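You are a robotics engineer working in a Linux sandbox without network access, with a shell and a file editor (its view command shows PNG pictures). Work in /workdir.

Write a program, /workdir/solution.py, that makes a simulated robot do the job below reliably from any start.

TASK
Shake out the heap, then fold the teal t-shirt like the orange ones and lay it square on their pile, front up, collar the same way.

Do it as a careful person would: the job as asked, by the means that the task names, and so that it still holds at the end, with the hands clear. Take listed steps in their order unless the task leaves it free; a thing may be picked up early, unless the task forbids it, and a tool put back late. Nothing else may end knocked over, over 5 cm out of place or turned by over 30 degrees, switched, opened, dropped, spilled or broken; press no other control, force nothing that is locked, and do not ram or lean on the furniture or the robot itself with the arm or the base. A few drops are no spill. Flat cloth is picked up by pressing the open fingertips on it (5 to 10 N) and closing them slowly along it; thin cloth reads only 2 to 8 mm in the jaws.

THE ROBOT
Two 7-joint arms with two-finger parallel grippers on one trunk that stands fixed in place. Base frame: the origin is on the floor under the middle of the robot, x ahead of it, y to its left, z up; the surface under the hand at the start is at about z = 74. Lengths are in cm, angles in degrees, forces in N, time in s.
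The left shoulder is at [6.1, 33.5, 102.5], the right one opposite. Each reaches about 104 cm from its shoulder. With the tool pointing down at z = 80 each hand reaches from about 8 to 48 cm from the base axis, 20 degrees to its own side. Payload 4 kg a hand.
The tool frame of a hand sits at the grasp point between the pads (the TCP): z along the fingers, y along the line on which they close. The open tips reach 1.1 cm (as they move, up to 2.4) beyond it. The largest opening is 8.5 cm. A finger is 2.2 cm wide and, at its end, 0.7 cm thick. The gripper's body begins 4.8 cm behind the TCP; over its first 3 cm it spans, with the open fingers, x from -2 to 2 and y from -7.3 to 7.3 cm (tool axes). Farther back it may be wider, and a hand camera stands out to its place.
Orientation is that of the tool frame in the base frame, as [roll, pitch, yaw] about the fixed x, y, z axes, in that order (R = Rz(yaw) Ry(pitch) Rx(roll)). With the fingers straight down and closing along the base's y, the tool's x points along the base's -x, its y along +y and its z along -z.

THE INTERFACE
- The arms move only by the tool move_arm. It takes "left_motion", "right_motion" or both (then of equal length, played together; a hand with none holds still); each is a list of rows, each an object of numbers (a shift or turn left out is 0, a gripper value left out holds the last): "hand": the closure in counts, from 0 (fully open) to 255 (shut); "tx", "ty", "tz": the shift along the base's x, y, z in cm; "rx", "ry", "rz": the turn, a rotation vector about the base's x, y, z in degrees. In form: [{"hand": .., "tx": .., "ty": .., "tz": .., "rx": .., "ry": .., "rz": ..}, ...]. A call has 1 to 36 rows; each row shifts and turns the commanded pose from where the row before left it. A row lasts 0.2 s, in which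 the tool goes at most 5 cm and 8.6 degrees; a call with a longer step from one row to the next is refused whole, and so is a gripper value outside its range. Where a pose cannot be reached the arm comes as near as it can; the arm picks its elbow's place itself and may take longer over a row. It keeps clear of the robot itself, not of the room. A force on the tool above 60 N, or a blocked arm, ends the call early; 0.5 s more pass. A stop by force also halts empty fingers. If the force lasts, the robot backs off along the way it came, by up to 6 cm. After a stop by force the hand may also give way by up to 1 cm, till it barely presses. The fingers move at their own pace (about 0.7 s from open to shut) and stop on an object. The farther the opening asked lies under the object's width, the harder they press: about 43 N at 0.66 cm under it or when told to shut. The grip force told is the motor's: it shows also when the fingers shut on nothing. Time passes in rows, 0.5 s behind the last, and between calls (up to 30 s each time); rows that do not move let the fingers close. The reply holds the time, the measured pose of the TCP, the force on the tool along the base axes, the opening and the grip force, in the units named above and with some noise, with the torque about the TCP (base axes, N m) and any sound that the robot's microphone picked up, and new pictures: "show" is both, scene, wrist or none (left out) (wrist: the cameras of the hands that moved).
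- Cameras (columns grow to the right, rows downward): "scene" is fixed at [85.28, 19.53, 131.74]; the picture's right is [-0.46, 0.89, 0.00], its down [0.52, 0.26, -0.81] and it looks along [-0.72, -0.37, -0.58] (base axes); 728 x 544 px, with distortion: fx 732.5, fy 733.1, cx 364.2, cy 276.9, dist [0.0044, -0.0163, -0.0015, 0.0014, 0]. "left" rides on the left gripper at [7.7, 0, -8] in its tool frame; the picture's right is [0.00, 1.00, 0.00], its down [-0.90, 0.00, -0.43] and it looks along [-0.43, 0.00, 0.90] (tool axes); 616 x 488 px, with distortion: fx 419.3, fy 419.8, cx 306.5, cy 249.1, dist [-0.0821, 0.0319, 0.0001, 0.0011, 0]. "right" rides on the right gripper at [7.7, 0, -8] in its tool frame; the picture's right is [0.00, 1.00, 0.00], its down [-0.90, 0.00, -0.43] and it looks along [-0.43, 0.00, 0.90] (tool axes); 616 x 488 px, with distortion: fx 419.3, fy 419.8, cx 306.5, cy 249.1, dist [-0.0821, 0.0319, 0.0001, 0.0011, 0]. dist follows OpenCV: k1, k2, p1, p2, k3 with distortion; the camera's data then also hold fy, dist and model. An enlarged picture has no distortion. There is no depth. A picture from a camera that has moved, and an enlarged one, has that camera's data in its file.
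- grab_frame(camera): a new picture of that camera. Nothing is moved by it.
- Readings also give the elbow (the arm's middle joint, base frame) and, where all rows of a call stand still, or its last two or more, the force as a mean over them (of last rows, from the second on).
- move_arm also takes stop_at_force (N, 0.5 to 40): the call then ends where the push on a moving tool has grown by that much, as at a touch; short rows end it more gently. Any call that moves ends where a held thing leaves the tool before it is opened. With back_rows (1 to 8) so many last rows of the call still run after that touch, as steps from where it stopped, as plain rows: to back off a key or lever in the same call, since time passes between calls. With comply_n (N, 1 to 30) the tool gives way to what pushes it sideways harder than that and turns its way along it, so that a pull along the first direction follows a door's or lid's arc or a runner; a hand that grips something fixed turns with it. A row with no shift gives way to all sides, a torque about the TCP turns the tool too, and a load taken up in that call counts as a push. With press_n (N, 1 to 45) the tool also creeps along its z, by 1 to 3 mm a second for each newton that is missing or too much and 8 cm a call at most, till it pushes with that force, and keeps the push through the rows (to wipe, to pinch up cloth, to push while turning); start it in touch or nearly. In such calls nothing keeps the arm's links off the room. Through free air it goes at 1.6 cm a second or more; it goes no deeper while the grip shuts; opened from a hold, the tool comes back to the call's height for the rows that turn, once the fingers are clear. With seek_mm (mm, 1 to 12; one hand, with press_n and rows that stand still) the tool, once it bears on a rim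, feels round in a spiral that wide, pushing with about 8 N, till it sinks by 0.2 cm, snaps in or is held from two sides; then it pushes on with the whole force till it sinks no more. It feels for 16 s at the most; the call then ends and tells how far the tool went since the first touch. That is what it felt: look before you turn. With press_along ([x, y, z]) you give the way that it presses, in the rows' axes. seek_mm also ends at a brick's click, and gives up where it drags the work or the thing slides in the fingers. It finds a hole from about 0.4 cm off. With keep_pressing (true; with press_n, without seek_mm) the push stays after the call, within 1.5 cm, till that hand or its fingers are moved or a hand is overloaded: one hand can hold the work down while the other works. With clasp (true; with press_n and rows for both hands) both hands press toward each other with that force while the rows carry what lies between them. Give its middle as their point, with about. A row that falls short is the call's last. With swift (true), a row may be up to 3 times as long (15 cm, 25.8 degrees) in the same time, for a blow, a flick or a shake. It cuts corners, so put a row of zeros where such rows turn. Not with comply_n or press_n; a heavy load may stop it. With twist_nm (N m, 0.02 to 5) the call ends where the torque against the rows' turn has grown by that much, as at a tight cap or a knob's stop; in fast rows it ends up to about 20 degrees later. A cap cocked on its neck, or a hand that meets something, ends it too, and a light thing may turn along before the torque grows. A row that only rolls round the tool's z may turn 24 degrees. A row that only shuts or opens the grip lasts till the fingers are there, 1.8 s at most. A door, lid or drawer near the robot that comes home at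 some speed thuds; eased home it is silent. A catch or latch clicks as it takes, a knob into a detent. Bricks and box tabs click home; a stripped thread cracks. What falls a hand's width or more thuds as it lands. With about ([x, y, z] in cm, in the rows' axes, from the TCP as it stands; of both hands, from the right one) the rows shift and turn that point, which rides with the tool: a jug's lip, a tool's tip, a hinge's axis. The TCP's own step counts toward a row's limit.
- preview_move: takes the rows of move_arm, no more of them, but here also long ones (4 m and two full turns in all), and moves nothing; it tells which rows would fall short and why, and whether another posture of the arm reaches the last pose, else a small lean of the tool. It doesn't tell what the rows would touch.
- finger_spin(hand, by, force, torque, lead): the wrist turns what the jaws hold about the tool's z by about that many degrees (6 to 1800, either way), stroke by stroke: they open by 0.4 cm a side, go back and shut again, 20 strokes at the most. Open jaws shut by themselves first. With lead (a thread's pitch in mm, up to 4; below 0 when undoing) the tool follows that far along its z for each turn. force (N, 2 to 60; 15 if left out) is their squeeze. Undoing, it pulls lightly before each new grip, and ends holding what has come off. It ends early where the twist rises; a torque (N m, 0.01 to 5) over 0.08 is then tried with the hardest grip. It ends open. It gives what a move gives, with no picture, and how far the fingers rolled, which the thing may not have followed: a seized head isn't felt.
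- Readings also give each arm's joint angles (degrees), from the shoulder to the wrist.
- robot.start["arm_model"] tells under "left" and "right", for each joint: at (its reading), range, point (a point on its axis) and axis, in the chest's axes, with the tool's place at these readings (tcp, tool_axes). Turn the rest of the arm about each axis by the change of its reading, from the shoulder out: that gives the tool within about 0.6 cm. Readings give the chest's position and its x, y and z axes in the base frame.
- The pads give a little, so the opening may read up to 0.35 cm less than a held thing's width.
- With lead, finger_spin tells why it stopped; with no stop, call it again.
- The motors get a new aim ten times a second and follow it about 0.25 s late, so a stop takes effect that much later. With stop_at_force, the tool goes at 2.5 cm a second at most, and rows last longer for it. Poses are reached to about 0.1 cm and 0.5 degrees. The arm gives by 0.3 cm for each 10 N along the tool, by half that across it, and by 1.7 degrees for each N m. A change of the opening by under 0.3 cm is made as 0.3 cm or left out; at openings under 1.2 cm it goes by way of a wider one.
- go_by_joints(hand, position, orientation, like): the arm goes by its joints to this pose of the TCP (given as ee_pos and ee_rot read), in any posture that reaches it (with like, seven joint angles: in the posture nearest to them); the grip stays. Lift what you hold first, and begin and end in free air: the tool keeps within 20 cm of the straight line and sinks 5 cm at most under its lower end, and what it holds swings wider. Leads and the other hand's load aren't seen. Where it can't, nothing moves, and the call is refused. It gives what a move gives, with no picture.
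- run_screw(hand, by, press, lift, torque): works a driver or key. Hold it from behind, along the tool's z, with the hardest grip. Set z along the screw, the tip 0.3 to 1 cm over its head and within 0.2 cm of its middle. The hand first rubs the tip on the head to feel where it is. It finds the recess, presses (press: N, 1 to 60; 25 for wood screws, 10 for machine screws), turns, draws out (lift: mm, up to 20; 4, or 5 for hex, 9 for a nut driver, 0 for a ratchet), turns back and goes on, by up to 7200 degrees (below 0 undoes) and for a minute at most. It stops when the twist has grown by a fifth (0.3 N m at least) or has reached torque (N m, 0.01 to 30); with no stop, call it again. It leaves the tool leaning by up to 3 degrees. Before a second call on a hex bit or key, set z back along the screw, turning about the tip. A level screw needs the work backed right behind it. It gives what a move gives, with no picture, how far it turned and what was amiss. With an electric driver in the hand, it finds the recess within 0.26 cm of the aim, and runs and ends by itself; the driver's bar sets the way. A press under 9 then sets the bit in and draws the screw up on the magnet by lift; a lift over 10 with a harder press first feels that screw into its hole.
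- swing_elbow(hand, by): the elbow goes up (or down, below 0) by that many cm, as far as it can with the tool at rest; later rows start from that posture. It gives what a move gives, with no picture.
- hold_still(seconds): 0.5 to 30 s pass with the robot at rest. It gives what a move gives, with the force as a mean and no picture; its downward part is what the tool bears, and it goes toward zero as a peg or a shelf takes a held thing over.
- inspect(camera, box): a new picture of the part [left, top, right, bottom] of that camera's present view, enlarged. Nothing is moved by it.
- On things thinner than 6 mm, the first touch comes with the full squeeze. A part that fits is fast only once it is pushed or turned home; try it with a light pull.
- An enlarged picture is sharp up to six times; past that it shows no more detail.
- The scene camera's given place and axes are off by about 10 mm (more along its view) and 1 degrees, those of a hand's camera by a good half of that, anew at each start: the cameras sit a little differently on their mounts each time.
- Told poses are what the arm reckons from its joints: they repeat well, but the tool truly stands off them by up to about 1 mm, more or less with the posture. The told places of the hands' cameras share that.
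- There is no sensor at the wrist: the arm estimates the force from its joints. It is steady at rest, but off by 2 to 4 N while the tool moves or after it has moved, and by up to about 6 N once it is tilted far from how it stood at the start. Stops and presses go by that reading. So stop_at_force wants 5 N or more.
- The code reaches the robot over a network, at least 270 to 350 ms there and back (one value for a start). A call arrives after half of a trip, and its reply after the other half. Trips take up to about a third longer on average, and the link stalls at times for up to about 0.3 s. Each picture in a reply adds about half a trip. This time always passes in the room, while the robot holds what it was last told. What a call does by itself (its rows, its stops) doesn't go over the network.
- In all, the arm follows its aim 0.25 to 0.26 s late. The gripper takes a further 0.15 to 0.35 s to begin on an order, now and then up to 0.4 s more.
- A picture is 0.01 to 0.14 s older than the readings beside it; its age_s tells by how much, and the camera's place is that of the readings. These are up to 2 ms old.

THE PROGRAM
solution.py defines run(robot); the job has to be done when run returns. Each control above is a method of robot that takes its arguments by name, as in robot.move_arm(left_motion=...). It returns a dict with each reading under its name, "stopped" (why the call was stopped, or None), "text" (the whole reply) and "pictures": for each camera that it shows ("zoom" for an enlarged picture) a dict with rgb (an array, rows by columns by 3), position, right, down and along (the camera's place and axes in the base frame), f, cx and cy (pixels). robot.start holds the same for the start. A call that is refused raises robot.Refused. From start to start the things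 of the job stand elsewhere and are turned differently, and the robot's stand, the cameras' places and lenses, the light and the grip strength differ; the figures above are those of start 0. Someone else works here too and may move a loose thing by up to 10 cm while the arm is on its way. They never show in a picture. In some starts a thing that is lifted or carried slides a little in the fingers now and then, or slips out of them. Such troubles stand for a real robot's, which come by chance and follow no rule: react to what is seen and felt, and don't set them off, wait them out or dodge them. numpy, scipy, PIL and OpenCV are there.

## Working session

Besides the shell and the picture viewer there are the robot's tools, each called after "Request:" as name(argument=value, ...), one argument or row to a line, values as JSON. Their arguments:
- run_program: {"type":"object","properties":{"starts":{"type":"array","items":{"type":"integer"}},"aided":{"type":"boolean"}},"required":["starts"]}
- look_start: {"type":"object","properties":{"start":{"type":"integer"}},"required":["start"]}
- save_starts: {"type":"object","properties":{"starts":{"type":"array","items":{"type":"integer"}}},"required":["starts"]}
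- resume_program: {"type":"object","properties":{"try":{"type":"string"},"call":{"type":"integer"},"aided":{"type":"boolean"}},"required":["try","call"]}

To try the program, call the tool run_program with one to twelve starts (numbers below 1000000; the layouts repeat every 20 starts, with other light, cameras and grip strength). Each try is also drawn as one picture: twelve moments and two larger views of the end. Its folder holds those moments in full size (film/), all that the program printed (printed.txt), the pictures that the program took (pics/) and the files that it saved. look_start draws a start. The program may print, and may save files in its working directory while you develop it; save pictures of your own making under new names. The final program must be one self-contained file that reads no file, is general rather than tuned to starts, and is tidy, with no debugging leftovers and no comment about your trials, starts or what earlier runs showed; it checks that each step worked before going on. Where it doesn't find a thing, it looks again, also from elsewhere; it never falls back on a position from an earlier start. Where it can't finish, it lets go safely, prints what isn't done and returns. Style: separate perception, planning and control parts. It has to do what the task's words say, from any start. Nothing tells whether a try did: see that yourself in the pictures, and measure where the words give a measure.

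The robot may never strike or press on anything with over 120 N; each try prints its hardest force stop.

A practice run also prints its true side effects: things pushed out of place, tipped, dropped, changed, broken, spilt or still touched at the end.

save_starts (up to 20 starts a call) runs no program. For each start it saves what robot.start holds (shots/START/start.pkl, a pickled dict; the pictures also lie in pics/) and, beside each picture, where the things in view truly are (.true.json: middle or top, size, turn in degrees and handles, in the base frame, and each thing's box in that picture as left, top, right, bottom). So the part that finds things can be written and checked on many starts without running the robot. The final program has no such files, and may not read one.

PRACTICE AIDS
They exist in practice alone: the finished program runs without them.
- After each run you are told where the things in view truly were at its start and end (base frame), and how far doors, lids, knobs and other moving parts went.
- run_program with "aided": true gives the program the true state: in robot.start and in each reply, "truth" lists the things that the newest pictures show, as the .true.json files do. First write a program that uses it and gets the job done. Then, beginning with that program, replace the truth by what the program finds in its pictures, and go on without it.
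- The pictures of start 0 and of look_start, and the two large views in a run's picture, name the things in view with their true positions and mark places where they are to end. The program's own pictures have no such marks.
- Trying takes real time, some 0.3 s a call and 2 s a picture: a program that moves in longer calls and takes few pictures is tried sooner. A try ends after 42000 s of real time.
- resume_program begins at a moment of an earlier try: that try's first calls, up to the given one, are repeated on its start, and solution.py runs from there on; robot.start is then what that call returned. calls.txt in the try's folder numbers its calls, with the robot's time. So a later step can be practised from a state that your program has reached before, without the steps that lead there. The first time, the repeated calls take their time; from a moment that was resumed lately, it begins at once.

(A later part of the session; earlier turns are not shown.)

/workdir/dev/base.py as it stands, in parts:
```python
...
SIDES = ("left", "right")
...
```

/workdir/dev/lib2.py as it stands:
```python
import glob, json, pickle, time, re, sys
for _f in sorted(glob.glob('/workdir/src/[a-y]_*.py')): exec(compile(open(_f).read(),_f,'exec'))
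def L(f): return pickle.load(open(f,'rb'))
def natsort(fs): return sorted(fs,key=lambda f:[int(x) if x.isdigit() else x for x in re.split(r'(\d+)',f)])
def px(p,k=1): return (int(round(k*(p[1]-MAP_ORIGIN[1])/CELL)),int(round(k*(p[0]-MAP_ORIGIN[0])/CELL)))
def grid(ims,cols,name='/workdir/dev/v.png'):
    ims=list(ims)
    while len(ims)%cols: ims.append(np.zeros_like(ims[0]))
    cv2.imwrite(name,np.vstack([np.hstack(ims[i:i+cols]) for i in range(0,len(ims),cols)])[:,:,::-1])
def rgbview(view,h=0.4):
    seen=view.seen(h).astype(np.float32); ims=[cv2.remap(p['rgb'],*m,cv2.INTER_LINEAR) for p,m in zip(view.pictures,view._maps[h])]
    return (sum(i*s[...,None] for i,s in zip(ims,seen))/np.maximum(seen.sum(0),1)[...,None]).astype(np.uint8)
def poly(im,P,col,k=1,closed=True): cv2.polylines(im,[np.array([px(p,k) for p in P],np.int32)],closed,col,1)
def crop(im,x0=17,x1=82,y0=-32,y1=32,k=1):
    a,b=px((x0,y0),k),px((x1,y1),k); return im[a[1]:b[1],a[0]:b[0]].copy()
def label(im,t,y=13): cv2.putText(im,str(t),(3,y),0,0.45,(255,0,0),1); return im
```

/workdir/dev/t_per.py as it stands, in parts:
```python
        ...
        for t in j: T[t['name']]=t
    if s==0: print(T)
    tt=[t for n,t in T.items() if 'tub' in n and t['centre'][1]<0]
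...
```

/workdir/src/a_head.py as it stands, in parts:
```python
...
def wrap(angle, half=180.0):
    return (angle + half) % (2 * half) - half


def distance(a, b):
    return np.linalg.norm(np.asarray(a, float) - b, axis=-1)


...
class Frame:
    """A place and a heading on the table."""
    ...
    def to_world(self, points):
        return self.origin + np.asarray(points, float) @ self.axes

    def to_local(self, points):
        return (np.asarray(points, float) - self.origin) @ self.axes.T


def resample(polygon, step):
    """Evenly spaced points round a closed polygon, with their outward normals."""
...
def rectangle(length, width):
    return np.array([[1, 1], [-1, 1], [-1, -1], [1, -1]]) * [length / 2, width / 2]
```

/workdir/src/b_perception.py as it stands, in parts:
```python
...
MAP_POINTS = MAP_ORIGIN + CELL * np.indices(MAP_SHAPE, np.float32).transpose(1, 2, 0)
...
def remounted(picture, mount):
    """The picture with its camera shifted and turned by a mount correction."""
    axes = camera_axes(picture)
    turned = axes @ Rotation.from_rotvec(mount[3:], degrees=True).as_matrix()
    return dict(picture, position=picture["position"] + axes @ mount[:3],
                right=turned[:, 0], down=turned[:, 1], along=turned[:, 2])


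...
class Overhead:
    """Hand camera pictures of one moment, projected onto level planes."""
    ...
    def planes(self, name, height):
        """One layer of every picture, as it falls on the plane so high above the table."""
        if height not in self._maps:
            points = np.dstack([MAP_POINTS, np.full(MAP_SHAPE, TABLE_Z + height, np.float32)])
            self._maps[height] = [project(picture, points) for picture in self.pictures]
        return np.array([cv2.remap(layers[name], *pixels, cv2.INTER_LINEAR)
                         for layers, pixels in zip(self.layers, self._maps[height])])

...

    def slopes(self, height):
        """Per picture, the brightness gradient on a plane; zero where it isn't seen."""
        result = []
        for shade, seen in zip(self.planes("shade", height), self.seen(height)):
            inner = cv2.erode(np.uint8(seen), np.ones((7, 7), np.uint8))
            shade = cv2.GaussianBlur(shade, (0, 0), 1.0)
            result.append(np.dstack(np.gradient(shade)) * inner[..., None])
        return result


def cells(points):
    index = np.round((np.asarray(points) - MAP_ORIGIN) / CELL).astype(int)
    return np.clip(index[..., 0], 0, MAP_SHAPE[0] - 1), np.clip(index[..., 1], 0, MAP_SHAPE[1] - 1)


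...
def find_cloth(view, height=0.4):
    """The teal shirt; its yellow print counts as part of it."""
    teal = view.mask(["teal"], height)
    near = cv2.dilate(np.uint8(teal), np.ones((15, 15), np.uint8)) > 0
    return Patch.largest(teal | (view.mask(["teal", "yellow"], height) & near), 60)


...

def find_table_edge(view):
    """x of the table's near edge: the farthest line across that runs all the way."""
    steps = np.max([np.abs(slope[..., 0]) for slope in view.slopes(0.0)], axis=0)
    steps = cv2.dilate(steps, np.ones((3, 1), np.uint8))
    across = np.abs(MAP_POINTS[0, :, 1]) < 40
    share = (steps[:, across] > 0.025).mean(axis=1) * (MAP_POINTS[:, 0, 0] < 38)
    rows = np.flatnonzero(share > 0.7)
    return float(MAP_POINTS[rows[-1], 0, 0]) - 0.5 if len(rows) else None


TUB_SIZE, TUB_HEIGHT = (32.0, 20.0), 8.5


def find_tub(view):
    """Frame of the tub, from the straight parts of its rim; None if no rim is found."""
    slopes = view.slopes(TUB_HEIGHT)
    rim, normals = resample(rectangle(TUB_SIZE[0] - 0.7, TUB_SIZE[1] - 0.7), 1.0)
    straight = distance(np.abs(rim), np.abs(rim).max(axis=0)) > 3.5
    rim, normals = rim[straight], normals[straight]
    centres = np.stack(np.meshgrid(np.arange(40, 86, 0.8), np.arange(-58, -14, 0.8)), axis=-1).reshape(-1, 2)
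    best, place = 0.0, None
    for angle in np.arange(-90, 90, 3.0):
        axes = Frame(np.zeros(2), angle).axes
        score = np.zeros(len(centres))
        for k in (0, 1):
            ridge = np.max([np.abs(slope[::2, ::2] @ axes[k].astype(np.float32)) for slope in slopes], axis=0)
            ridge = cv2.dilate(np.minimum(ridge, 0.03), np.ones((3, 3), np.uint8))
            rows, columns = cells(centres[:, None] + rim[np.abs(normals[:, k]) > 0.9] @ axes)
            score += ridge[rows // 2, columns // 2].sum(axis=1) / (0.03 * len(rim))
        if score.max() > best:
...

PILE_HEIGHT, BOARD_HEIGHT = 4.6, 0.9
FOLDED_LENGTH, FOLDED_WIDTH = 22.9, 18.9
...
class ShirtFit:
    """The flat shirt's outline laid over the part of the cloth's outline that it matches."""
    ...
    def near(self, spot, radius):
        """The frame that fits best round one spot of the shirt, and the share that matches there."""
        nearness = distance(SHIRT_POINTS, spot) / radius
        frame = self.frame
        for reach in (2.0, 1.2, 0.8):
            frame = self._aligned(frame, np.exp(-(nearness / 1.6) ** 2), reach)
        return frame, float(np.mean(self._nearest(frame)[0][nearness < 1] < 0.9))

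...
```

View /workdir/dev/v.png

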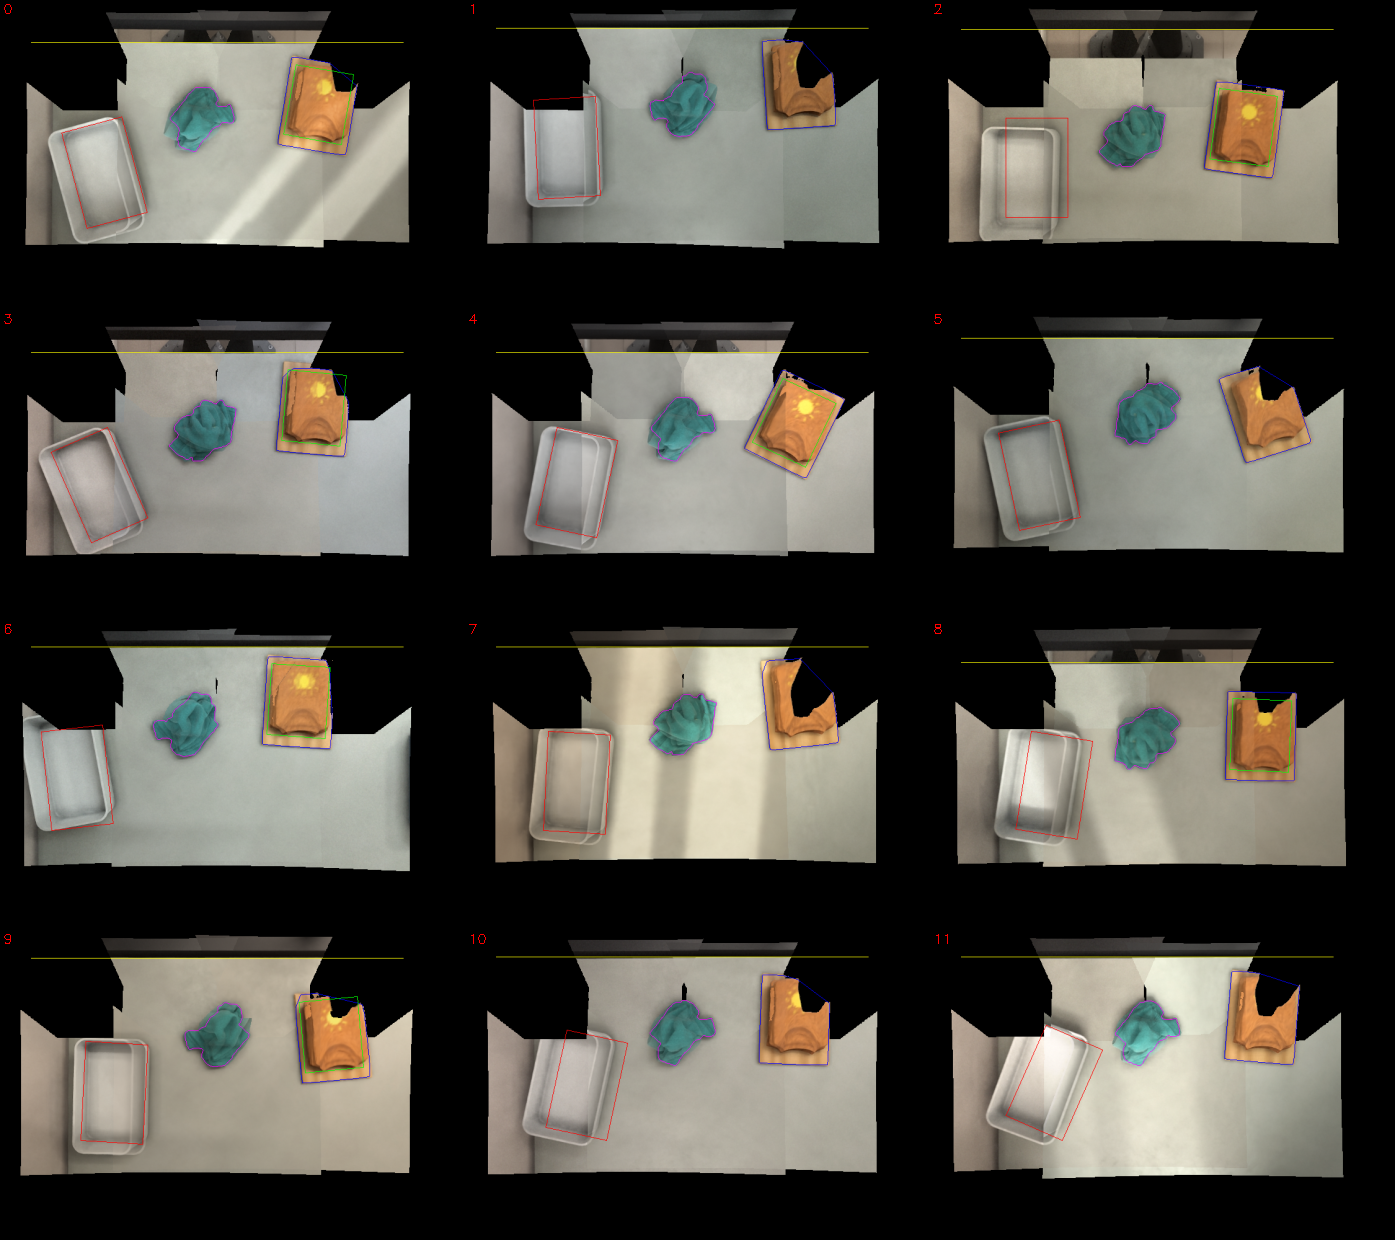

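```bash
cd /workdir; cat > dev/t_tub.py <<'EOF'
exec(open('/workdir/dev/lib2.py').read())
M=L('/workdir/dev/mounts004.pkl'); ims=[]
for s in range(12):
    d=f'/workdir/runs/004_start{s}/'; m=M[s]
    r=L(d+'cal4.pkl'); v=Overhead([remounted(r['pictures'][a],m[a]) for a in ['right']])
    T={}
    for f in glob.glob(f'/workdir/shots/{s}/pics/000_*.true.json'):
        j=json.load(open(f)); j=j if isinstance(j,list) else j.get('things',j)
        for t in j: T[t['name']]=t
    t=[t for n,t in T.items() if 'tub' in n and t['centre'][1]<0][0]
    im=rgbview(v,8.5); poly(im,Frame(np.array(t['centre'][:2]),t['yaw']+90).to_world(rectangle(34,22)),(255,0,0))
    ims.append(label(crop(im,35,90,-65,-10),s))
grid(ims,4)
EOF
python dev/t_tub.py
```

```text
(no output)
```

View /workdir/dev/v.png

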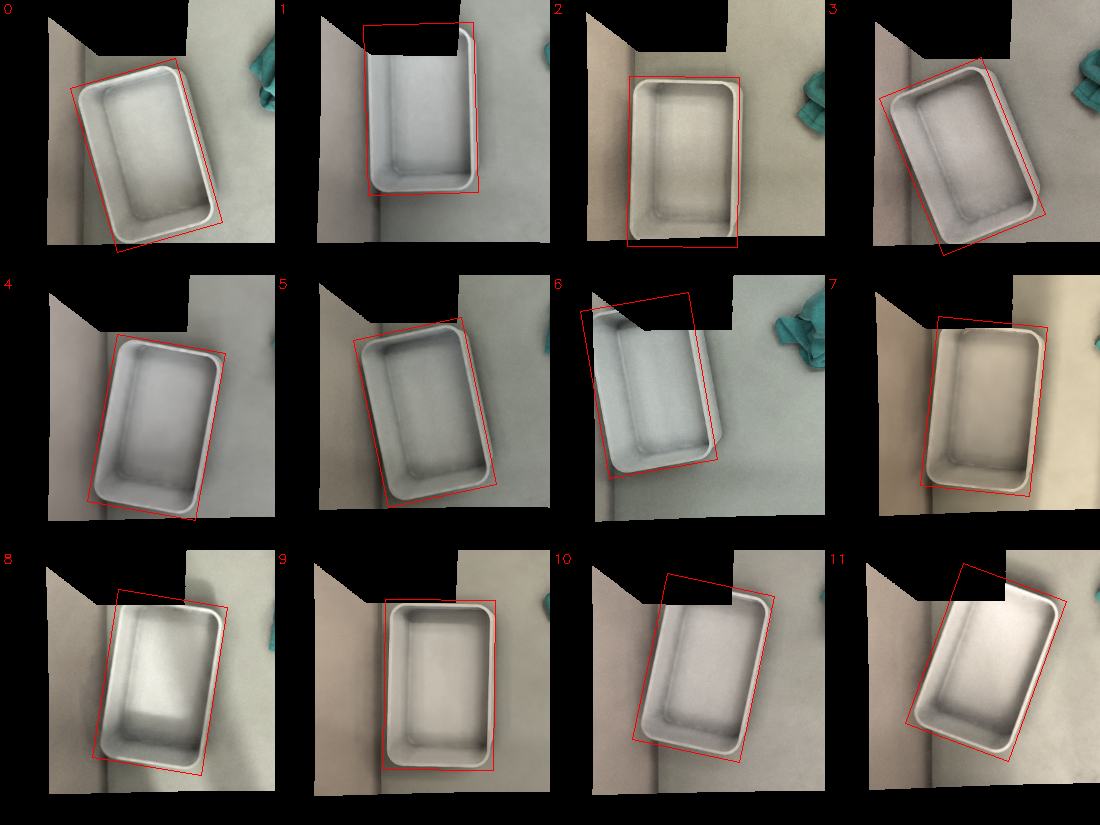

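```bash
cd /workdir; python - <<'EOF'
import re
s=open('src/b_perception.py').read()
a=s.index('    def slopes(self, height):'); b=s.index('def cells(points):')
s=s[:a]+'''    def ridges(self, height):
        """How much brighter than their surroundings thin lines on a plane are."""
        seen = np.array([cv2.erode(np.uint8(plane), np.ones((9, 9), np.uint8)) for plane in self.seen(height)])
        disc = cv2.getStructuringElement(cv2.MORPH_ELLIPSE, (11, 11))
        lines = [cv2.morphologyEx(cv2.GaussianBlur(shade, (0, 0), 1.0), cv2.MORPH_TOPHAT, disc)
                 for shade in self.planes("shade", height)]
        return (lines * seen).max(axis=0)


'''+s[b:]
a=s.index('def find_table_edge(view):'); b=s.index('PILE_HEIGHT, BOARD_HEIGHT')
s=s[:a]+'''def find_table_edge(view):
    """x of the table's near edge: the farthest line across with the robot's dark foot before it."""
    shade, seen = view.planes("shade", 0.0), view.seen(0.0)
    rise = np.where(seen[:, 4:] & seen[:, :-4], shade[:, 4:] - shade[:, :-4], 0).max(axis=0)
    across = np.abs(MAP_POINTS[0, :, 1]) < 14
    x = MAP_POINTS[2:-2, 0, 0]
    found = x[((rise[:, across] > 0.25).mean(axis=1) > 0.75) & (x < 38)]
    return float(found[-1]) - 0.3 if len(found) else None


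TUB_SIZE, TUB_HEIGHT = (32.0, 20.0), 8.5


def find_tub(view):
    """Frame of the tub, from the straight parts of its bright rim; None if no rim is found."""
    ridges = np.clip(view.ridges(TUB_HEIGHT) / 0.05 - 0.3, 0, 1)
    ridges = cv2.GaussianBlur(ridges, (0, 0), 1.5)
    rim = resample(rectangle(TUB_SIZE[0] - 0.8, TUB_SIZE[1] - 0.8), 1.2)[0]
    rim = rim[distance(np.abs(rim), np.abs(rim).max(axis=0)) > 3]
    centres = np.stack(np.meshgrid(np.arange(40, 86, 0.6), np.arange(-58, -14, 0.6)), axis=-1).reshape(-1, 2)
    best, place = 0.0, None
    for angle in np.arange(-60, 61, 2.0):
        score = ridges[cells(centres[:, None] + Frame(np.zeros(2), angle).to_world(rim))].mean(axis=1)
        if score.max() > best:
            best, place = score.max(), Frame(centres[score.argmax()], angle)
    return place if best > 0.35 else None


'''+s[b:]
open('src/b_perception.py','w').write(s)
EOF
sed -i 's/if s==0: print(T)//' dev/t_per.py; sed -i 's/    return place if best > 0.35 else None/    print(round(best,2)); return place if best > 0.35 else None/' src/b_perception.py; python dev/t_per.py; sed -i 's/    print(round(best,2)); return place/    return place/' src/b_perception.py
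```

```text
0.67
0 edge 23.7 tub (array([ 65.8, -35.8]), np.float64(16.0)) [([66.0, -35.8, 78.2], -74.0)] pile (array([43.6, 32.8]), np.float64(-10.2)) [([43.9, 32.9, 75.9], -101.0)] times [0.71 0.05 0.48 0.08]
0.45
1 edge 18.7 tub (array([ 57.4, -35.8]), np.float64(2.0)) [([56.7, -35.9, 78.2], -88.0)] pile None [([36.7, 37.8, 75.9], -88.0)] times [0.64 0.04 0.5  0.06]
0.54
2 edge 28.7 tub (array([ 67. , -37.6]), np.float64(-4.0)) [([67.3, -38.4, 78.2], -91.0)] pile (array([51. , 31.2]), np.float64(-7.5)) [([51.6, 31.4, 75.9], -99.0)] times [0.64 0.04 0.52 0.08]
0.64
3 edge 23.7 tub (array([ 65.8, -37. ]), np.float64(22.0)) [([66.2, -37.6, 78.2], -68.0)] pile (array([41.5, 31.2]), np.float64(-4.9)) [([41.8, 31.2, 75.9], -96.0)] times [0.7  0.03 0.49 0.09]
0.77
4 edge 23.7 tub (array([ 65.2, -33.4]), np.float64(-10.0)) [([65.4, -33.8, 78.2], -100.0)] pile (array([46.3, 36.1]), np.float64(-25.3)) [([46.7, 36.3, 75.9], -117.0)] times [0.65 0.04 0.53 0.09]
0.67
5 edge 18.7 tub (array([ 62.2, -34.6]), np.float64(12.0)) [([62.4, -35.1, 78.2], -78.0)] pile None [([42.0, 38.1, 75.9], -74.0)] times [0.64 0.04 0.56 0.06]
0.38
6 edge 18.7 tub (array([ 56.8, -44.2]), np.float64(12.0)) [([57.0, -45.3, 78.2], -80.0)] pile (array([36.1, 26.2]), np.float64(-3.9)) [([36.5, 26.4, 75.9], -95.0)] times [0.67 0.03 0.46 0.07]
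0.68
7 edge 18.7 tub (array([ 61.6, -32.8]), np.float64(-6.0)) [([61.2, -33.3, 78.2], -96.0)] pile None [([36.5, 37.9, 75.9], -85.0)] times [0.59 0.04 0.5  0.07]
0.63
8 edge 23.500000190734863 tub (array([ 62.2, -32.8]), np.float64(-8.0)) [([61.4, -33.1, 78.2], -99.0)] pile (array([47.1, 36.6]), np.float64(-2.4)) [([47.5, 36.8, 75.9], -93.0)] times [0.62 0.04 0.49 0.09]
0.57
9 edge 18.7 tub (array([ 62.2, -31.6]), np.float64(0.0)) [([61.9, -32.2, 78.2], -91.0)] pile (array([43.7, 36.8]), np.float64(5.2)) [([43.9, 37.3, 75.9], -86.0)] times [0.55 0.03 0.56 0.09]
0.7
10 edge 18.500000190734863 tub (array([ 58.6, -34. ]), np.float64(-12.0)) [([58.5, -34.4, 78.2], -102.0)] pile None [([39.0, 36.5, 75.9], -93.0)] times [0.64 0.03 0.51 0.06]
0.72
11 edge 18.7 tub (array([ 58. , -32.2]), np.float64(-20.0)) [([57.4, -32.9, 78.2], -110.0)] pile None [([38.3, 37.5, 75.9], -96.0)] times [0.66 0.03 0.49 0.06]
```

```bash
cd /workdir; cat > dev/t_fit.py <<'EOF'
exec(open('/workdir/dev/lib2.py').read())
M=L('/workdir/dev/mounts004.pkl'); ims=[]
for f in natsort(glob.glob('/workdir/runs/004_start*/laid*.pkl')):
    s=int(re.search(r'start(\d+)',f).group(1)); m=M[s]; r=L(f)
    if len([a for a in SIDES if a in r['pictures']])<2: continue
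    v=Overhead([remounted(r['pictures'][a],m[a]) for a in SIDES]); c=find_cloth(v)
    if c is None: continue
    t0=time.time(); fit=ShirtFit.best(c); dt=time.time()-t0
    im=rgbview(v); poly(im,fit.frame.to_world(SHIRT_OUTLINE),(255,0,255))
    sh=[]
    for spot in ([4,10],[4,-10],[43,15],[43,-15]):
        fr,share=fit.near(np.array(spot),8); sh.append(int(share*9.9))
        cv2.circle(im,px(fr.to_world(spot)),3,(255,255,0) if share>0.7 else (255,0,0),-1)
    im=cv2.resize(crop(im,17,82,-32,32),None,fx=0.72,fy=0.72,interpolation=cv2.INTER_AREA)
    ims.append(label(label(im,f"{s}:{f.split('laid')[1][:-4]} {fit.score:.0f} {sh}"),f"{c.area:.0f} {dt:.2f}s",28))
grid(ims,6)
EOF
python dev/t_fit.py
```

```text
(no output)
```

View /workdir/dev/v.png

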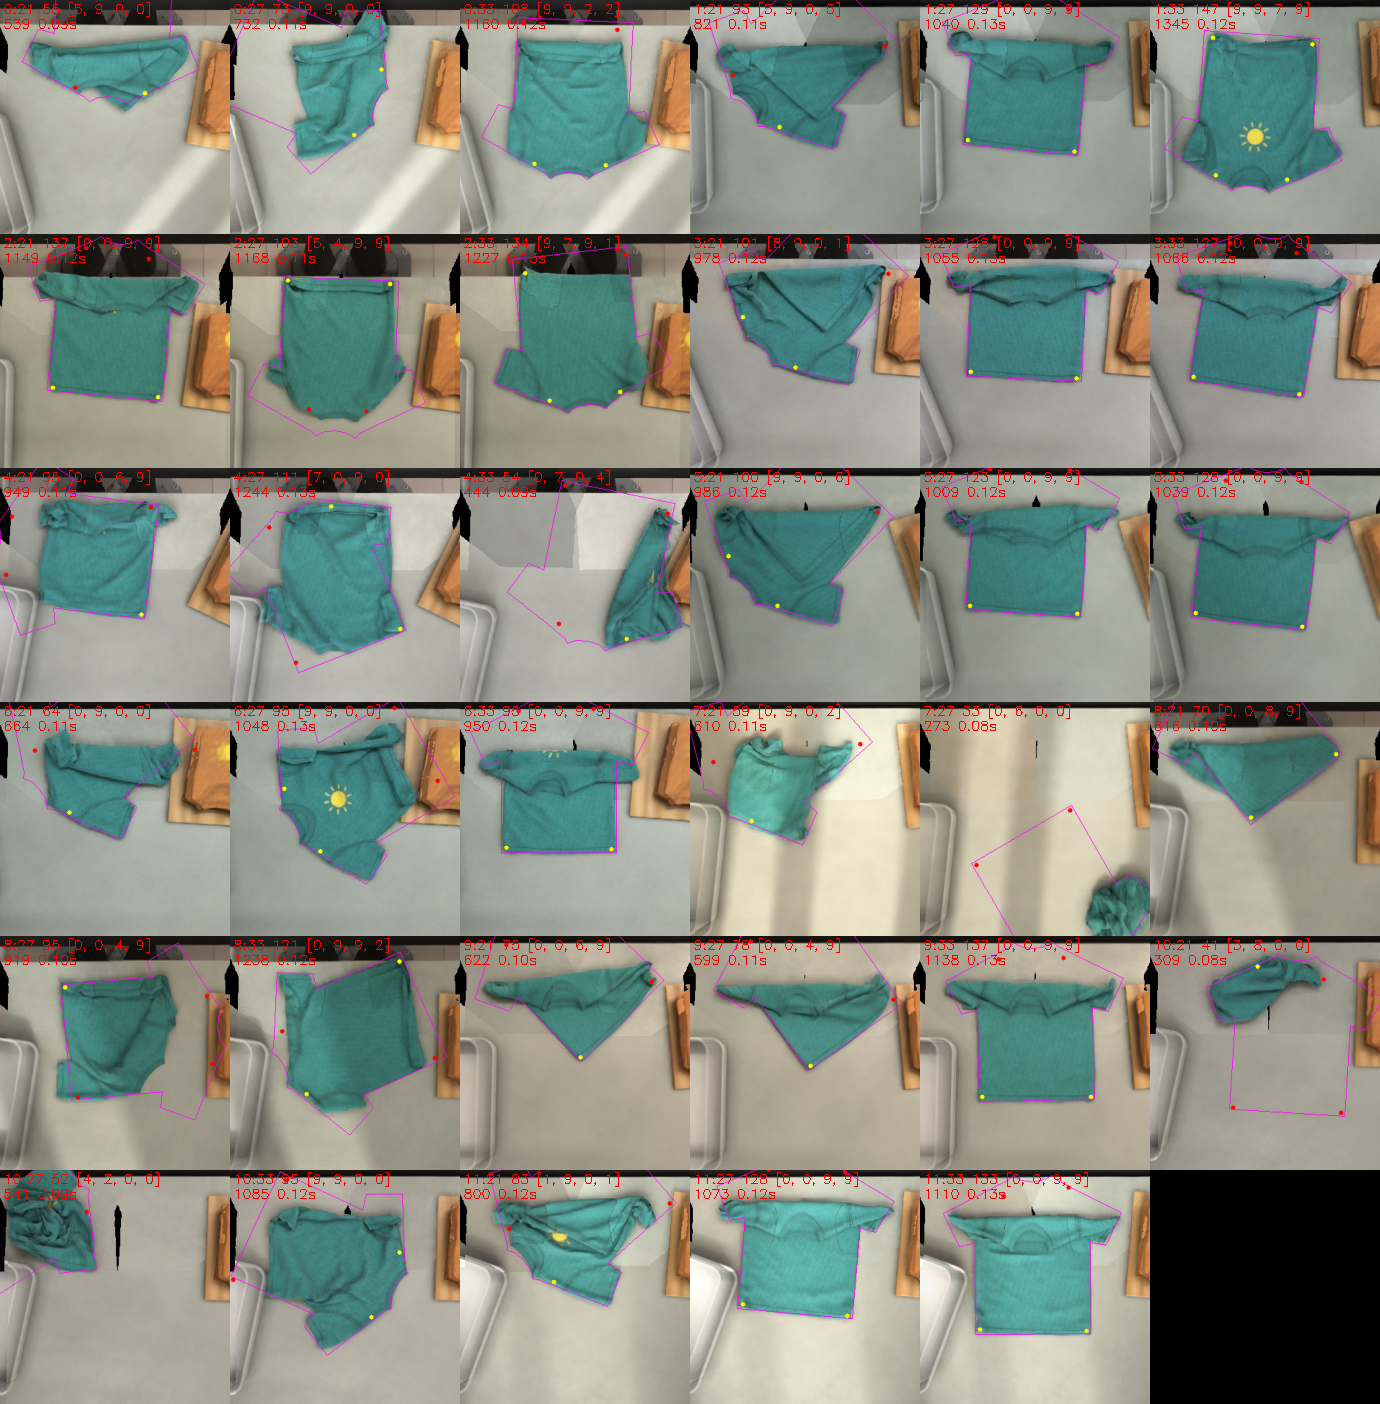

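```bash
cd /workdir; cat > dev/layouts.py <<'EOF'
def layout(s):
    T={}
    for f in glob.glob(f'/workdir/shots/{s}/pics/000_*.true.json'):
        j=json.load(open(f)); j=j if isinstance(j,list) else j.get('things',j)
        for t in j: T[(t['name'],t['centre'][1]>0)]=t
    g=lambda n,side: (lambda t: None if t is None else Frame(np.array(t['centre'][:2]),wrap(t['yaw']+90)))(T.get((n,side)))
    heap=[t for (n,_),t in T.items() if 'teal' in n][0]['centre']
    return dict(tub=g('laundry tub',False),board=g('laundry board',True),pile=g('folded orange t-shirt',True),heap=np.array(heap[:2]))
EDGE={0:24,1:19,2:29,3:24,4:24,5:19,6:19,7:19,8:24,9:19,10:19,11:19}
EOF
cat > dev/t_place.py <<'EOF'
exec(open('/workdir/dev/lib2.py').read()); exec(open('/workdir/dev/layouts.py').read())
def boxd(fr,size,P):
    q=np.abs(fr.to_local(P))-np.array(size)/2
    return np.linalg.norm(np.maximum(q,0),axis=-1)+np.minimum(q.max(-1),0)
print('      ',' '.join(f'{t:5d}' for t in range(-180,180,15)))
for s in range(20):
    l=layout(s); e=EDGE.get(s, 19 if l['heap'][0]<46.5 else 24 if l['heap'][0]<51.5 else 29)
    if l['tub'] is None: print(s,'no tub'); continue
    C=np.stack(np.meshgrid(np.arange(36,62,1.),np.arange(-16,16,1.)),-1).reshape(-1,2); out=[]
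    for th in range(-180,180,15):
        P=C[:,None]+Frame(np.zeros(2),th).to_world(SHIRT_POINTS[::2]-[22,0])
        cl=np.minimum(np.minimum(boxd(l['tub'],(32,20),P),boxd(l['board'],(29,22.5),P)),np.minimum(P[...,0]-e+2,78-P[...,0])).min(1)
        out.append(cl.max())
    print(f'{s:2d} {e:2d} ',' '.join(f'{c:5.1f}' for c in out), l['heap'])
st=L('/workdir/shots/0/start.pkl'); print(st['arm_model']['left']['range'], st['arm_model']['right']['range'])
EOF
python dev/t_place.py
```

```text
        -180  -165  -150  -135  -120  -105   -90   -75   -60   -45   -30   -15     0    15    30    45    60    75    90   105   120   135   150   165
 0 24    1.0  -0.3   0.8   0.7   0.5   0.9   1.1   1.8   0.7  -1.2  -0.8   0.5   3.1   3.4   0.1  -1.7  -1.0   1.5   1.9   1.5   0.5   0.7   0.5   1.8 [48.5 -6.3]
 1 19    4.4   3.7   2.1   0.4   1.6   2.7   4.2   3.1   2.3   1.7   0.6   2.5   3.7   2.7   2.4   1.3   1.5   2.6   4.3   3.3   2.4   1.3   0.6   2.5 [43.5  1.3]
 2 29   -0.6  -0.2   0.4  -0.4  -0.5   0.1   0.7   0.7  -0.7  -2.3  -1.6   0.5   2.9   1.3  -1.3  -2.1  -0.7   0.7   0.7   0.4  -0.5  -0.4  -0.7  -0.0 [53.8 -4.1]
 3 24    1.4  -0.1   0.4   1.4   1.4   1.5   1.1   1.7   1.9  -0.1  -0.4   0.5   2.8   3.8   1.1  -1.2  -1.1   0.7   2.6   2.0   1.2   1.0   1.2   1.8 [48.8 -4.1]
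 4 24    1.4   0.4   0.3   0.1  -0.5  -1.0  -0.5  -0.6  -1.3  -2.5  -2.6   0.7   4.2   1.7  -0.7  -2.3  -1.4  -0.6  -0.5  -1.0  -1.5  -0.5   0.1  -0.1 [48.5 -1.3]
 5 19    3.9   3.2   3.8   1.7   0.9   2.4   3.4   4.8   3.0   2.6   1.4   1.8   3.6   3.8   3.4   1.7   1.5   2.7   2.9   4.7   3.3   2.4   1.0   1.8 [43.2 -0.9]
 6 19    3.8   2.2   1.7   0.7   1.5   1.4   2.5   2.8   1.5   0.2  -0.1   1.1   3.9   3.0   1.7   0.3   0.0   1.8   3.1   2.5   1.0   0.8   0.7   2.0 [43.5 -8.7]
 7 19    3.9   3.3   1.5   0.7   0.1   1.4   2.7   2.0   1.0   0.2   0.1   1.8   3.7   2.7   1.4   0.7   0.4   1.2   2.2   2.1   0.4   0.4  -0.4   0.7 [43.8  0.9]
 8 24    0.9   1.0   0.0  -0.8  -0.8   0.1   0.9   0.1  -0.9  -2.1  -1.4   1.0   2.4   1.4  -1.1  -2.0  -1.2  -0.1   1.2   0.2  -1.2  -1.3  -1.6   0.3 [48.2 -0.9]
 9 19    1.4   0.8   1.1   0.3   0.0   0.1   1.9   1.5   0.4  -1.2  -1.3   0.4   2.9   2.7   0.6  -1.4  -0.2   0.0   1.5   1.4  -0.0  -0.4  -0.6  -0.0 [43.5  1.3]
10 19    2.9   1.7   0.3  -0.1  -0.5   0.5   1.4   0.6  -0.3  -0.7  -0.6   1.6   3.1   2.4   0.2  -0.3  -0.7   0.3   1.7   0.7  -0.7  -0.8  -0.7   0.8 [43.5 -1.3]
11 19    3.4   1.2  -0.2  -0.4  -0.6  -0.3   0.1  -0.4  -1.0  -0.9  -0.6   0.9   2.1   1.7  -0.1  -0.3  -1.5  -0.7   0.2  -0.3  -1.3  -1.4  -1.5   0.6 [43.5 -1.3]
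12 19    1.4   1.1   1.1  -0.1  -0.1  -0.3   0.9   1.7   0.2  -0.2  -1.1  -0.6   2.3   2.7   0.9  -0.8  -0.8   0.0   0.7   1.8   0.6  -0.6  -0.6  -0.0 [43.5  1.3]
13 19    1.6   1.0   2.2   0.4   0.9   1.6   2.3   3.0   2.1   0.2  -0.2   0.7   3.3   2.9   1.2  -0.4   0.1   1.9   3.1   3.0   1.6   1.4   0.4   1.2 [43.5  1.3]
14 19    2.3   1.4   0.5   0.7  -0.3  -0.7   0.1   0.0  -0.7  -1.6  -1.6   0.0   3.4   2.7  -0.2  -0.9  -1.5   0.0   0.1  -0.5  -0.7  -0.8  -0.3   0.5 [43.5  1.3]
15 19    2.1   2.0   0.3  -0.3  -0.8   0.4   1.0   0.6  -0.8  -1.1  -1.3   0.7   3.3   1.5   0.4  -0.1  -0.5   0.7   0.8   0.6   0.1  -0.3   0.2   1.8 [43.5 -1.3]
16 29   -0.4  -1.3  -0.6  -0.4  -0.5   1.0   0.5   0.7  -0.5  -1.0  -1.3  -0.3   2.1   1.7   0.2  -1.9  -1.8  -0.1   0.7   1.0  -0.5  -0.4   0.7   1.6 [ 53.5 -11.3]
17 19    1.9   1.2   1.0   0.7  -0.2  -0.4   0.9   0.4  -0.3  -1.5  -1.8   0.1   3.3   2.7   0.0  -1.3  -1.1   0.0   0.8   0.1  -0.9  -0.6  -0.6   0.1 [43.8  0.9]
18 19    2.2   0.7  -0.7  -1.3  -1.2  -0.4  -0.5  -0.8  -1.6  -1.1  -0.7   0.3   0.3   1.7  -0.3  -0.9  -1.7  -0.7  -1.3  -0.3  -1.7  -2.8  -1.8  -1.3 [43.5 -1.3]
19 19    3.8   3.1   2.2   0.7   1.8   2.4   4.2   2.8   1.8   1.2   0.7   2.8   4.2   3.6   1.7   0.7   1.8   2.7   3.9   2.7   1.7   1.3   0.7   3.2 [43.8  0.9]
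[[-175.0, 175.0], [-126.0, 126.0], [-175.0, 175.0], [2.0, 145.0], [-175.0, 175.0], [-117.0, 117.0], [-175.0, 175.0]] [[-175.0, 175.0], [-126.0, 126.0], [-175.0, 175.0], [2.0, 145.0], [-175.0, 175.0], [-117.0, 117.0], [-175.0, 175.0]]
```

```bash
cd /workdir; python - <<'EOF'
import pickle,numpy as np
for s in (0,1,2,7,13):
    st=pickle.load(open(f'shots/{s}/start.pkl','rb'))
    print(st['chest position'],st['chest axes'])
    for a in ('left','right'):
        m=st['arm_model'][a]; p=np.array(m['point']); print(a,m.keys() if s==0 else '',p[1],np.linalg.norm(p[3]-p[1]),np.linalg.norm(p[5]-p[3]),np.linalg.norm(np.array(m['tcp'])-p[5]))
print(np.round(p,1),np.round(m['axis'],2))
EOF
grep -h -A2 "go_by_joints" runs/004_start0/printed.txt | head -8; sed -n 30,60p runs/004_start0/printed.txt | cut -c1-260
```

```text
[-0.01, -0.0, 102.47] [[1.0, 0.0, 0.0], [0.0, 1.0, 0.0], [0.0, 0.0, 1.0]]
left dict_keys(['at', 'range', 'point', 'axis', 'slides', 'tcp', 'tool_axes']) [ 6.06 33.53  0.  ] 42.078448165301914 31.44411868696593 30.95003231016084
right dict_keys(['at', 'range', 'point', 'axis', 'slides', 'tcp', 'tool_axes']) [  5.78 -33.49   0.  ] 42.08303815077994 31.44554340443173 30.950059773771038
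[0.0, 0.01, 102.48] [[1.0, 0.0004, 0.0], [-0.0004, 1.0, 0.0], [0.0, 0.0, 1.0]]
left  [ 6.35 32.59  0.  ] 42.0864598178559 31.447933159430367 30.950021001608388
right  [  5.85 -33.52   0.  ] 42.08111452896655 31.440370544890214 30.950012924068385
[0.0, 0.0, 102.49] [[1.0, 0.0004, 0.0], [-0.0004, 1.0, 0.0], [0.0, 0.0, 1.0]]
left  [ 6.09 33.53  0.  ] 42.08138424529307 31.445858232842053 30.950058158265225
right  [  5.73 -33.47   0.  ] 42.08137473990126 31.44519200132192 30.950012924068385
[-0.02, -0.0, 102.49] [[1.0, 0.0004, 0.0], [-0.0004, 1.0, 0.0], [0.0, 0.0, 1.0]]
left  [ 6.   33.54  0.  ] 42.07919794863015 31.437865703638344 30.950001615508846
right  [  6.   -33.54   0.  ] 42.07575667768792 31.434606725709166 30.95004684972222
[0.01, 0.01, 102.47] [[1.0, 0.0, 0.0], [0.0, 1.0, 0.0], [0.0, 0.0, 1.0]]
left  [ 6.03 33.54  0.  ] 42.08112522259831 31.446166698025376 30.95006623579342
right  [  5.88 -33.52   0.  ] 42.07677031332134 31.44122771139829 30.95000807754337
[[  6.  -33.  -12.8]
 [  5.9 -33.5   0. ]
 [ 16.2 -36.5  18.1]
 [ 26.3 -38.4  36.5]
 [ 42.3 -26.   31.6]
 [ 50.6 -19.9  29. ]
 [ 50.6 -19.9  12.2]] [[ 0.    0.    1.  ]
 [ 0.22  0.97  0.  ]
 [-0.5   0.11 -0.86]
 [-0.47  0.8   0.37]
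 [-0.78 -0.57  0.25]
 [-0.59  0.81  0.  ]
 [ 0.    0.    1.  ]]
#1 go_by_joints real=7 t=9.0 stop=None
     left [46.99, 23.03, 121.94] [-180.0, -24.9, -0.3] F [-0.6, -2.7, 0.7] w 8.51 0.0 [8.2, -1.5, -10.5, 81.4, 7.6, 76.4, -18.7]
     right [41.71, -19.34, 109.75] [179.9, 0.0, 180.0] F [0.8, -1.8, 0.6] w 8.51 0.0 [-24.2, 18.2, -61.8, 85.1, 16.0, 86.1, 142.6]
--
#2 go_by_joints real=16 t=18.2 stop=None
     left [46.97, 23.02, 121.96] [-180.0, -24.9, -0.3] F [-2.2, -1.4, 0.8] w 8.51 0.1 [8.2, -1.5, -10.6, 81.4, 7.6, 76.4, -18.8]
     right [47.03, -22.99, 122.0] [179.9, -24.9, 0.0] F [-0.1, -1.7, 0.4] w 8.51 0.1 [-2.8, -1.1, -21.5, 80.9, 7.7, 76.6, -19.0]
     left [47.97, 19.91, 116.02] [179.9, -40.0, -19.8] F [-1.1, -2.4, 1.1] w 8.51 0.0 [23.8, -9.9, 7.2, 107.6, -1.6, 42.3, 4.3]
     right [48.06, -20.04, 116.04] [179.7, -40.3, 20.2] F [0.7, 0.5, 0.5] w 8.51 0.1 [19.1, -9.8, 3.6, 107.6, -3.5, 42.1, 6.6]
     truth {'name': 'teal t-shirt', 'centre': [48.5, -6.3, 77.4], 'corners': [[38.0, -3.4, 74.2], [48.4, -15.6, 74.7], [58.9, -7.2, 74.7], [47.9, 5.7, 75.1]], 'top_z': 85.7, 'own_corners': [[47.8, -10.7, 74.1], [45.8, -5.7, 74.2], [47.6, 5.3, 74.1], [54.3, -10
#9 move_arm real=37 t=33.0 stop=None
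     left [47.02, 15.06, 125.94] [180.0, -24.8, -0.1] F [-0.8, -1.3, -0.6] w 8.51 0.2 [26.8, 4.8, -6.5, 67.4, 13.8, 86.8, -31.2]
     right [46.88, -15.01, 125.91] [-179.5, -24.7, 0.1] F [1.1, -1.4, -0.4] w 8.51 0.1 [18.5, 4.8, -15.7, 67.6, 14.3, 86.6, -31.8]
     truth {'name': 'teal t-shirt', 'centre': [48.5, -6.3, 77.4], 'corners': [[38.0, -3.4, 74.2], [48.4, -15.6, 74.7], [58.9, -7.2, 74.7], [47.9, 5.7, 75.1]], 'top_z': 85.7, 'own_corners': [[47.8, -10.7, 74.1], [45.8, -5.7, 74.2], [47.6, 5.3, 74.1], [54.3, -10
#10 move_arm real=38 t=35.4 stop=None
     left [44.93, 30.0, 122.04] [179.8, -20.3, 0.0] F [-1.7, -2.1, 0.9] w 8.51 0.0 [12.3, -3.5, 6.2, 81.3, 2.3, 81.9, -6.0]
     right [46.88, -15.0, 126.0] [-179.5, -24.7, 0.1] F [-0.6, 0.2, -0.3] w 8.51 0.1 [18.5, 4.9, -15.7, 67.3, 14.4, 86.8, -31.8]
     truth {'name': 'teal t-shirt', 'centre': [48.5, -6.3, 77.4], 'corners': [[38.0, -3.4, 74.2], [48.4, -15.6, 74.7], [58.9, -7.2, 74.7], [47.9, 5.7, 75.1]], 'top_z': 85.7, 'own_corners': [[47.8, -10.7, 74.1], [45.8, -5.7, 74.2], [47.6, 5.3, 74.1], [54.3, -10
#11 move_arm real=65 t=38.5 stop=None
     left [44.93, 30.0, 122.04] [179.9, -20.3, 0.0] F [-0.5, -3.1, 0.9] w 8.51 0.1 [12.4, -3.4, 6.1, 81.3, 2.4, 81.9, -6.1]
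     right [55.56, -11.16, 77.33] [179.9, -0.1, 55.6] F [0.0, -0.7, 11.8] w 4.22 1.8 [13.2, 50.6, -18.4, 85.1, 19.3, 47.4, 17.1]
     truth {'name': 'teal t-shirt', 'centre': [48.8, -6.4, 76.3], 'corners': [[37.7, -4.7, 74.2], [48.5, -15.7, 74.8], [59.0, -7.2, 74.2], [47.8, 5.7, 75.1]], 'top_z': 82.3, 'own_corners': [[47.7, -10.7, 74.1], [45.8, -5.6, 74.2], [47.5, 5.3, 74.1], [54.3, -10
#12 move_arm real=207 t=41.9 stop=None
     left [44.91, 30.0, 122.04] [179.9, -20.3, 0.0] F [-1.5, -2.8, 0.8] w 8.51 0.0 [12.4, -3.4, 6.1, 81.3, 2.4, 81.9, -6.1]
     right [55.47, -11.09, 77.23] [179.7, 0.0, 55.6] F [0.1, -0.3, 7.8] w 0.38 42.1 [13.5, 50.5, -18.1, 85.3, 19.5, 47.1, 16.8]
     truth {'name': 'teal t-shirt', 'centre': [49.2, -6.5, 76.3], 'corners': [[37.7, -4.7, 74.2], [48.4, -15.7, 74.7], [59.6, -7.7, 74.2], [47.7, 5.8, 75.1]], 'top_z': 81.9, 'own_corners': [[47.7, -10.7, 74.1], [45.8, -5.6, 74.2], [47.4, 5.4, 74.1], [54.7, -10
#13 move_arm real=329 t=45.9 stop=None
     left [44.93, 30.0, 122.03] [179.9, -20.3, 0.0] F [-1.1, -2.7, 1.5] w 8.51 0.1 [12.4, -3.4, 6.1, 81.3, 2.4, 81.9, -6.1]
     right [59.9, 1.86, 137.73] [-179.2, -57.9, 32.5] F [-0.7, 0.8, 1.2] w 0.35 42.7 [16.9, 12.7, -22.4, 58.6, 9.0, 51.9, -4.9]
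     truth {'name': 'teal t-shirt', 'centre': [63.0, 5.3, 119.6], 'corners': [[53.9, 4.8, 105.0], [68.2, 0.9, 110.9], [69.7, 9.4, 109.7], [59.6, 11.8, 111.8]], 'top_z': 139.9, 'own_corners': [[68.2, 0.9, 110.9], [60.3, 6.0, 98.1], [63.7, 8.8, 102.4], [65.0, 0.
#14 move_arm real=412 t=48.9 stop=None
     left [44.92, 30.0, 122.04] [179.9, -20.3, 0.0] F [-1.3, -1.8, 0.1] w 8.51 0.0 [12.4, -3.5, 6.1, 81.3, 2.4, 81.9, -6.1]
     right [59.87, 1.8, 137.78] [-179.6, -58.0, 32.5] F [-2.3, 0.4, 1.0] w 0.35 42.3 [17.7, 12.5, -21.4, 58.7, 9.2, 51.7, -5.2]
     truth {'name': 'teal t-shirt', 'centre': [62.8, 4.7, 119.4], 'corners': [[53.8, 3.2, 104.9], [68.3, -0.2, 110.9], [69.2, 8.6, 109.4], [59.5, 11.1, 111.4]], 'top_z': 139.9, 'own_corners': [[68.3, -0.2, 110.9], [59.6, 4.7, 97.5], [63.3, 7.5, 102.1], [65.0, 
#15 move_arm real=561 t=55.0 stop=None
     left [52.01, 6.15, 120.15] [-179.9, -21.7, 0.1] F [-0.5, -1.0, 1.2] w 8.51 0.0 [33.6, 18.3, -6.7, 60.0, 15.9, 85.0, -38.7]
     right [30.05, -24.98, 80.94] [-179.9, 0.0, 18.6] F [0.2, -1.1, 1.5] w 0.35 42.7 [8.5, 22.0, -12.0, 139.7, 13.5, 19.2, -13.8]
     truth {'name': 'teal t-shirt', 'centre': [43.6, -12.3, 75.7], 'corners': [[25.9, -25.7, 75.3], [26.6, -27.7, 75.0], [59.1, -7.8, 74.9], [53.5, 5.2, 74.8]], 'top_z': 80.7, 'own_corners': [[50.3, -14.1, 74.1], [54.7, 3.6, 74.2], [56.9, 1.6, 75.8], [29.6, -2
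```

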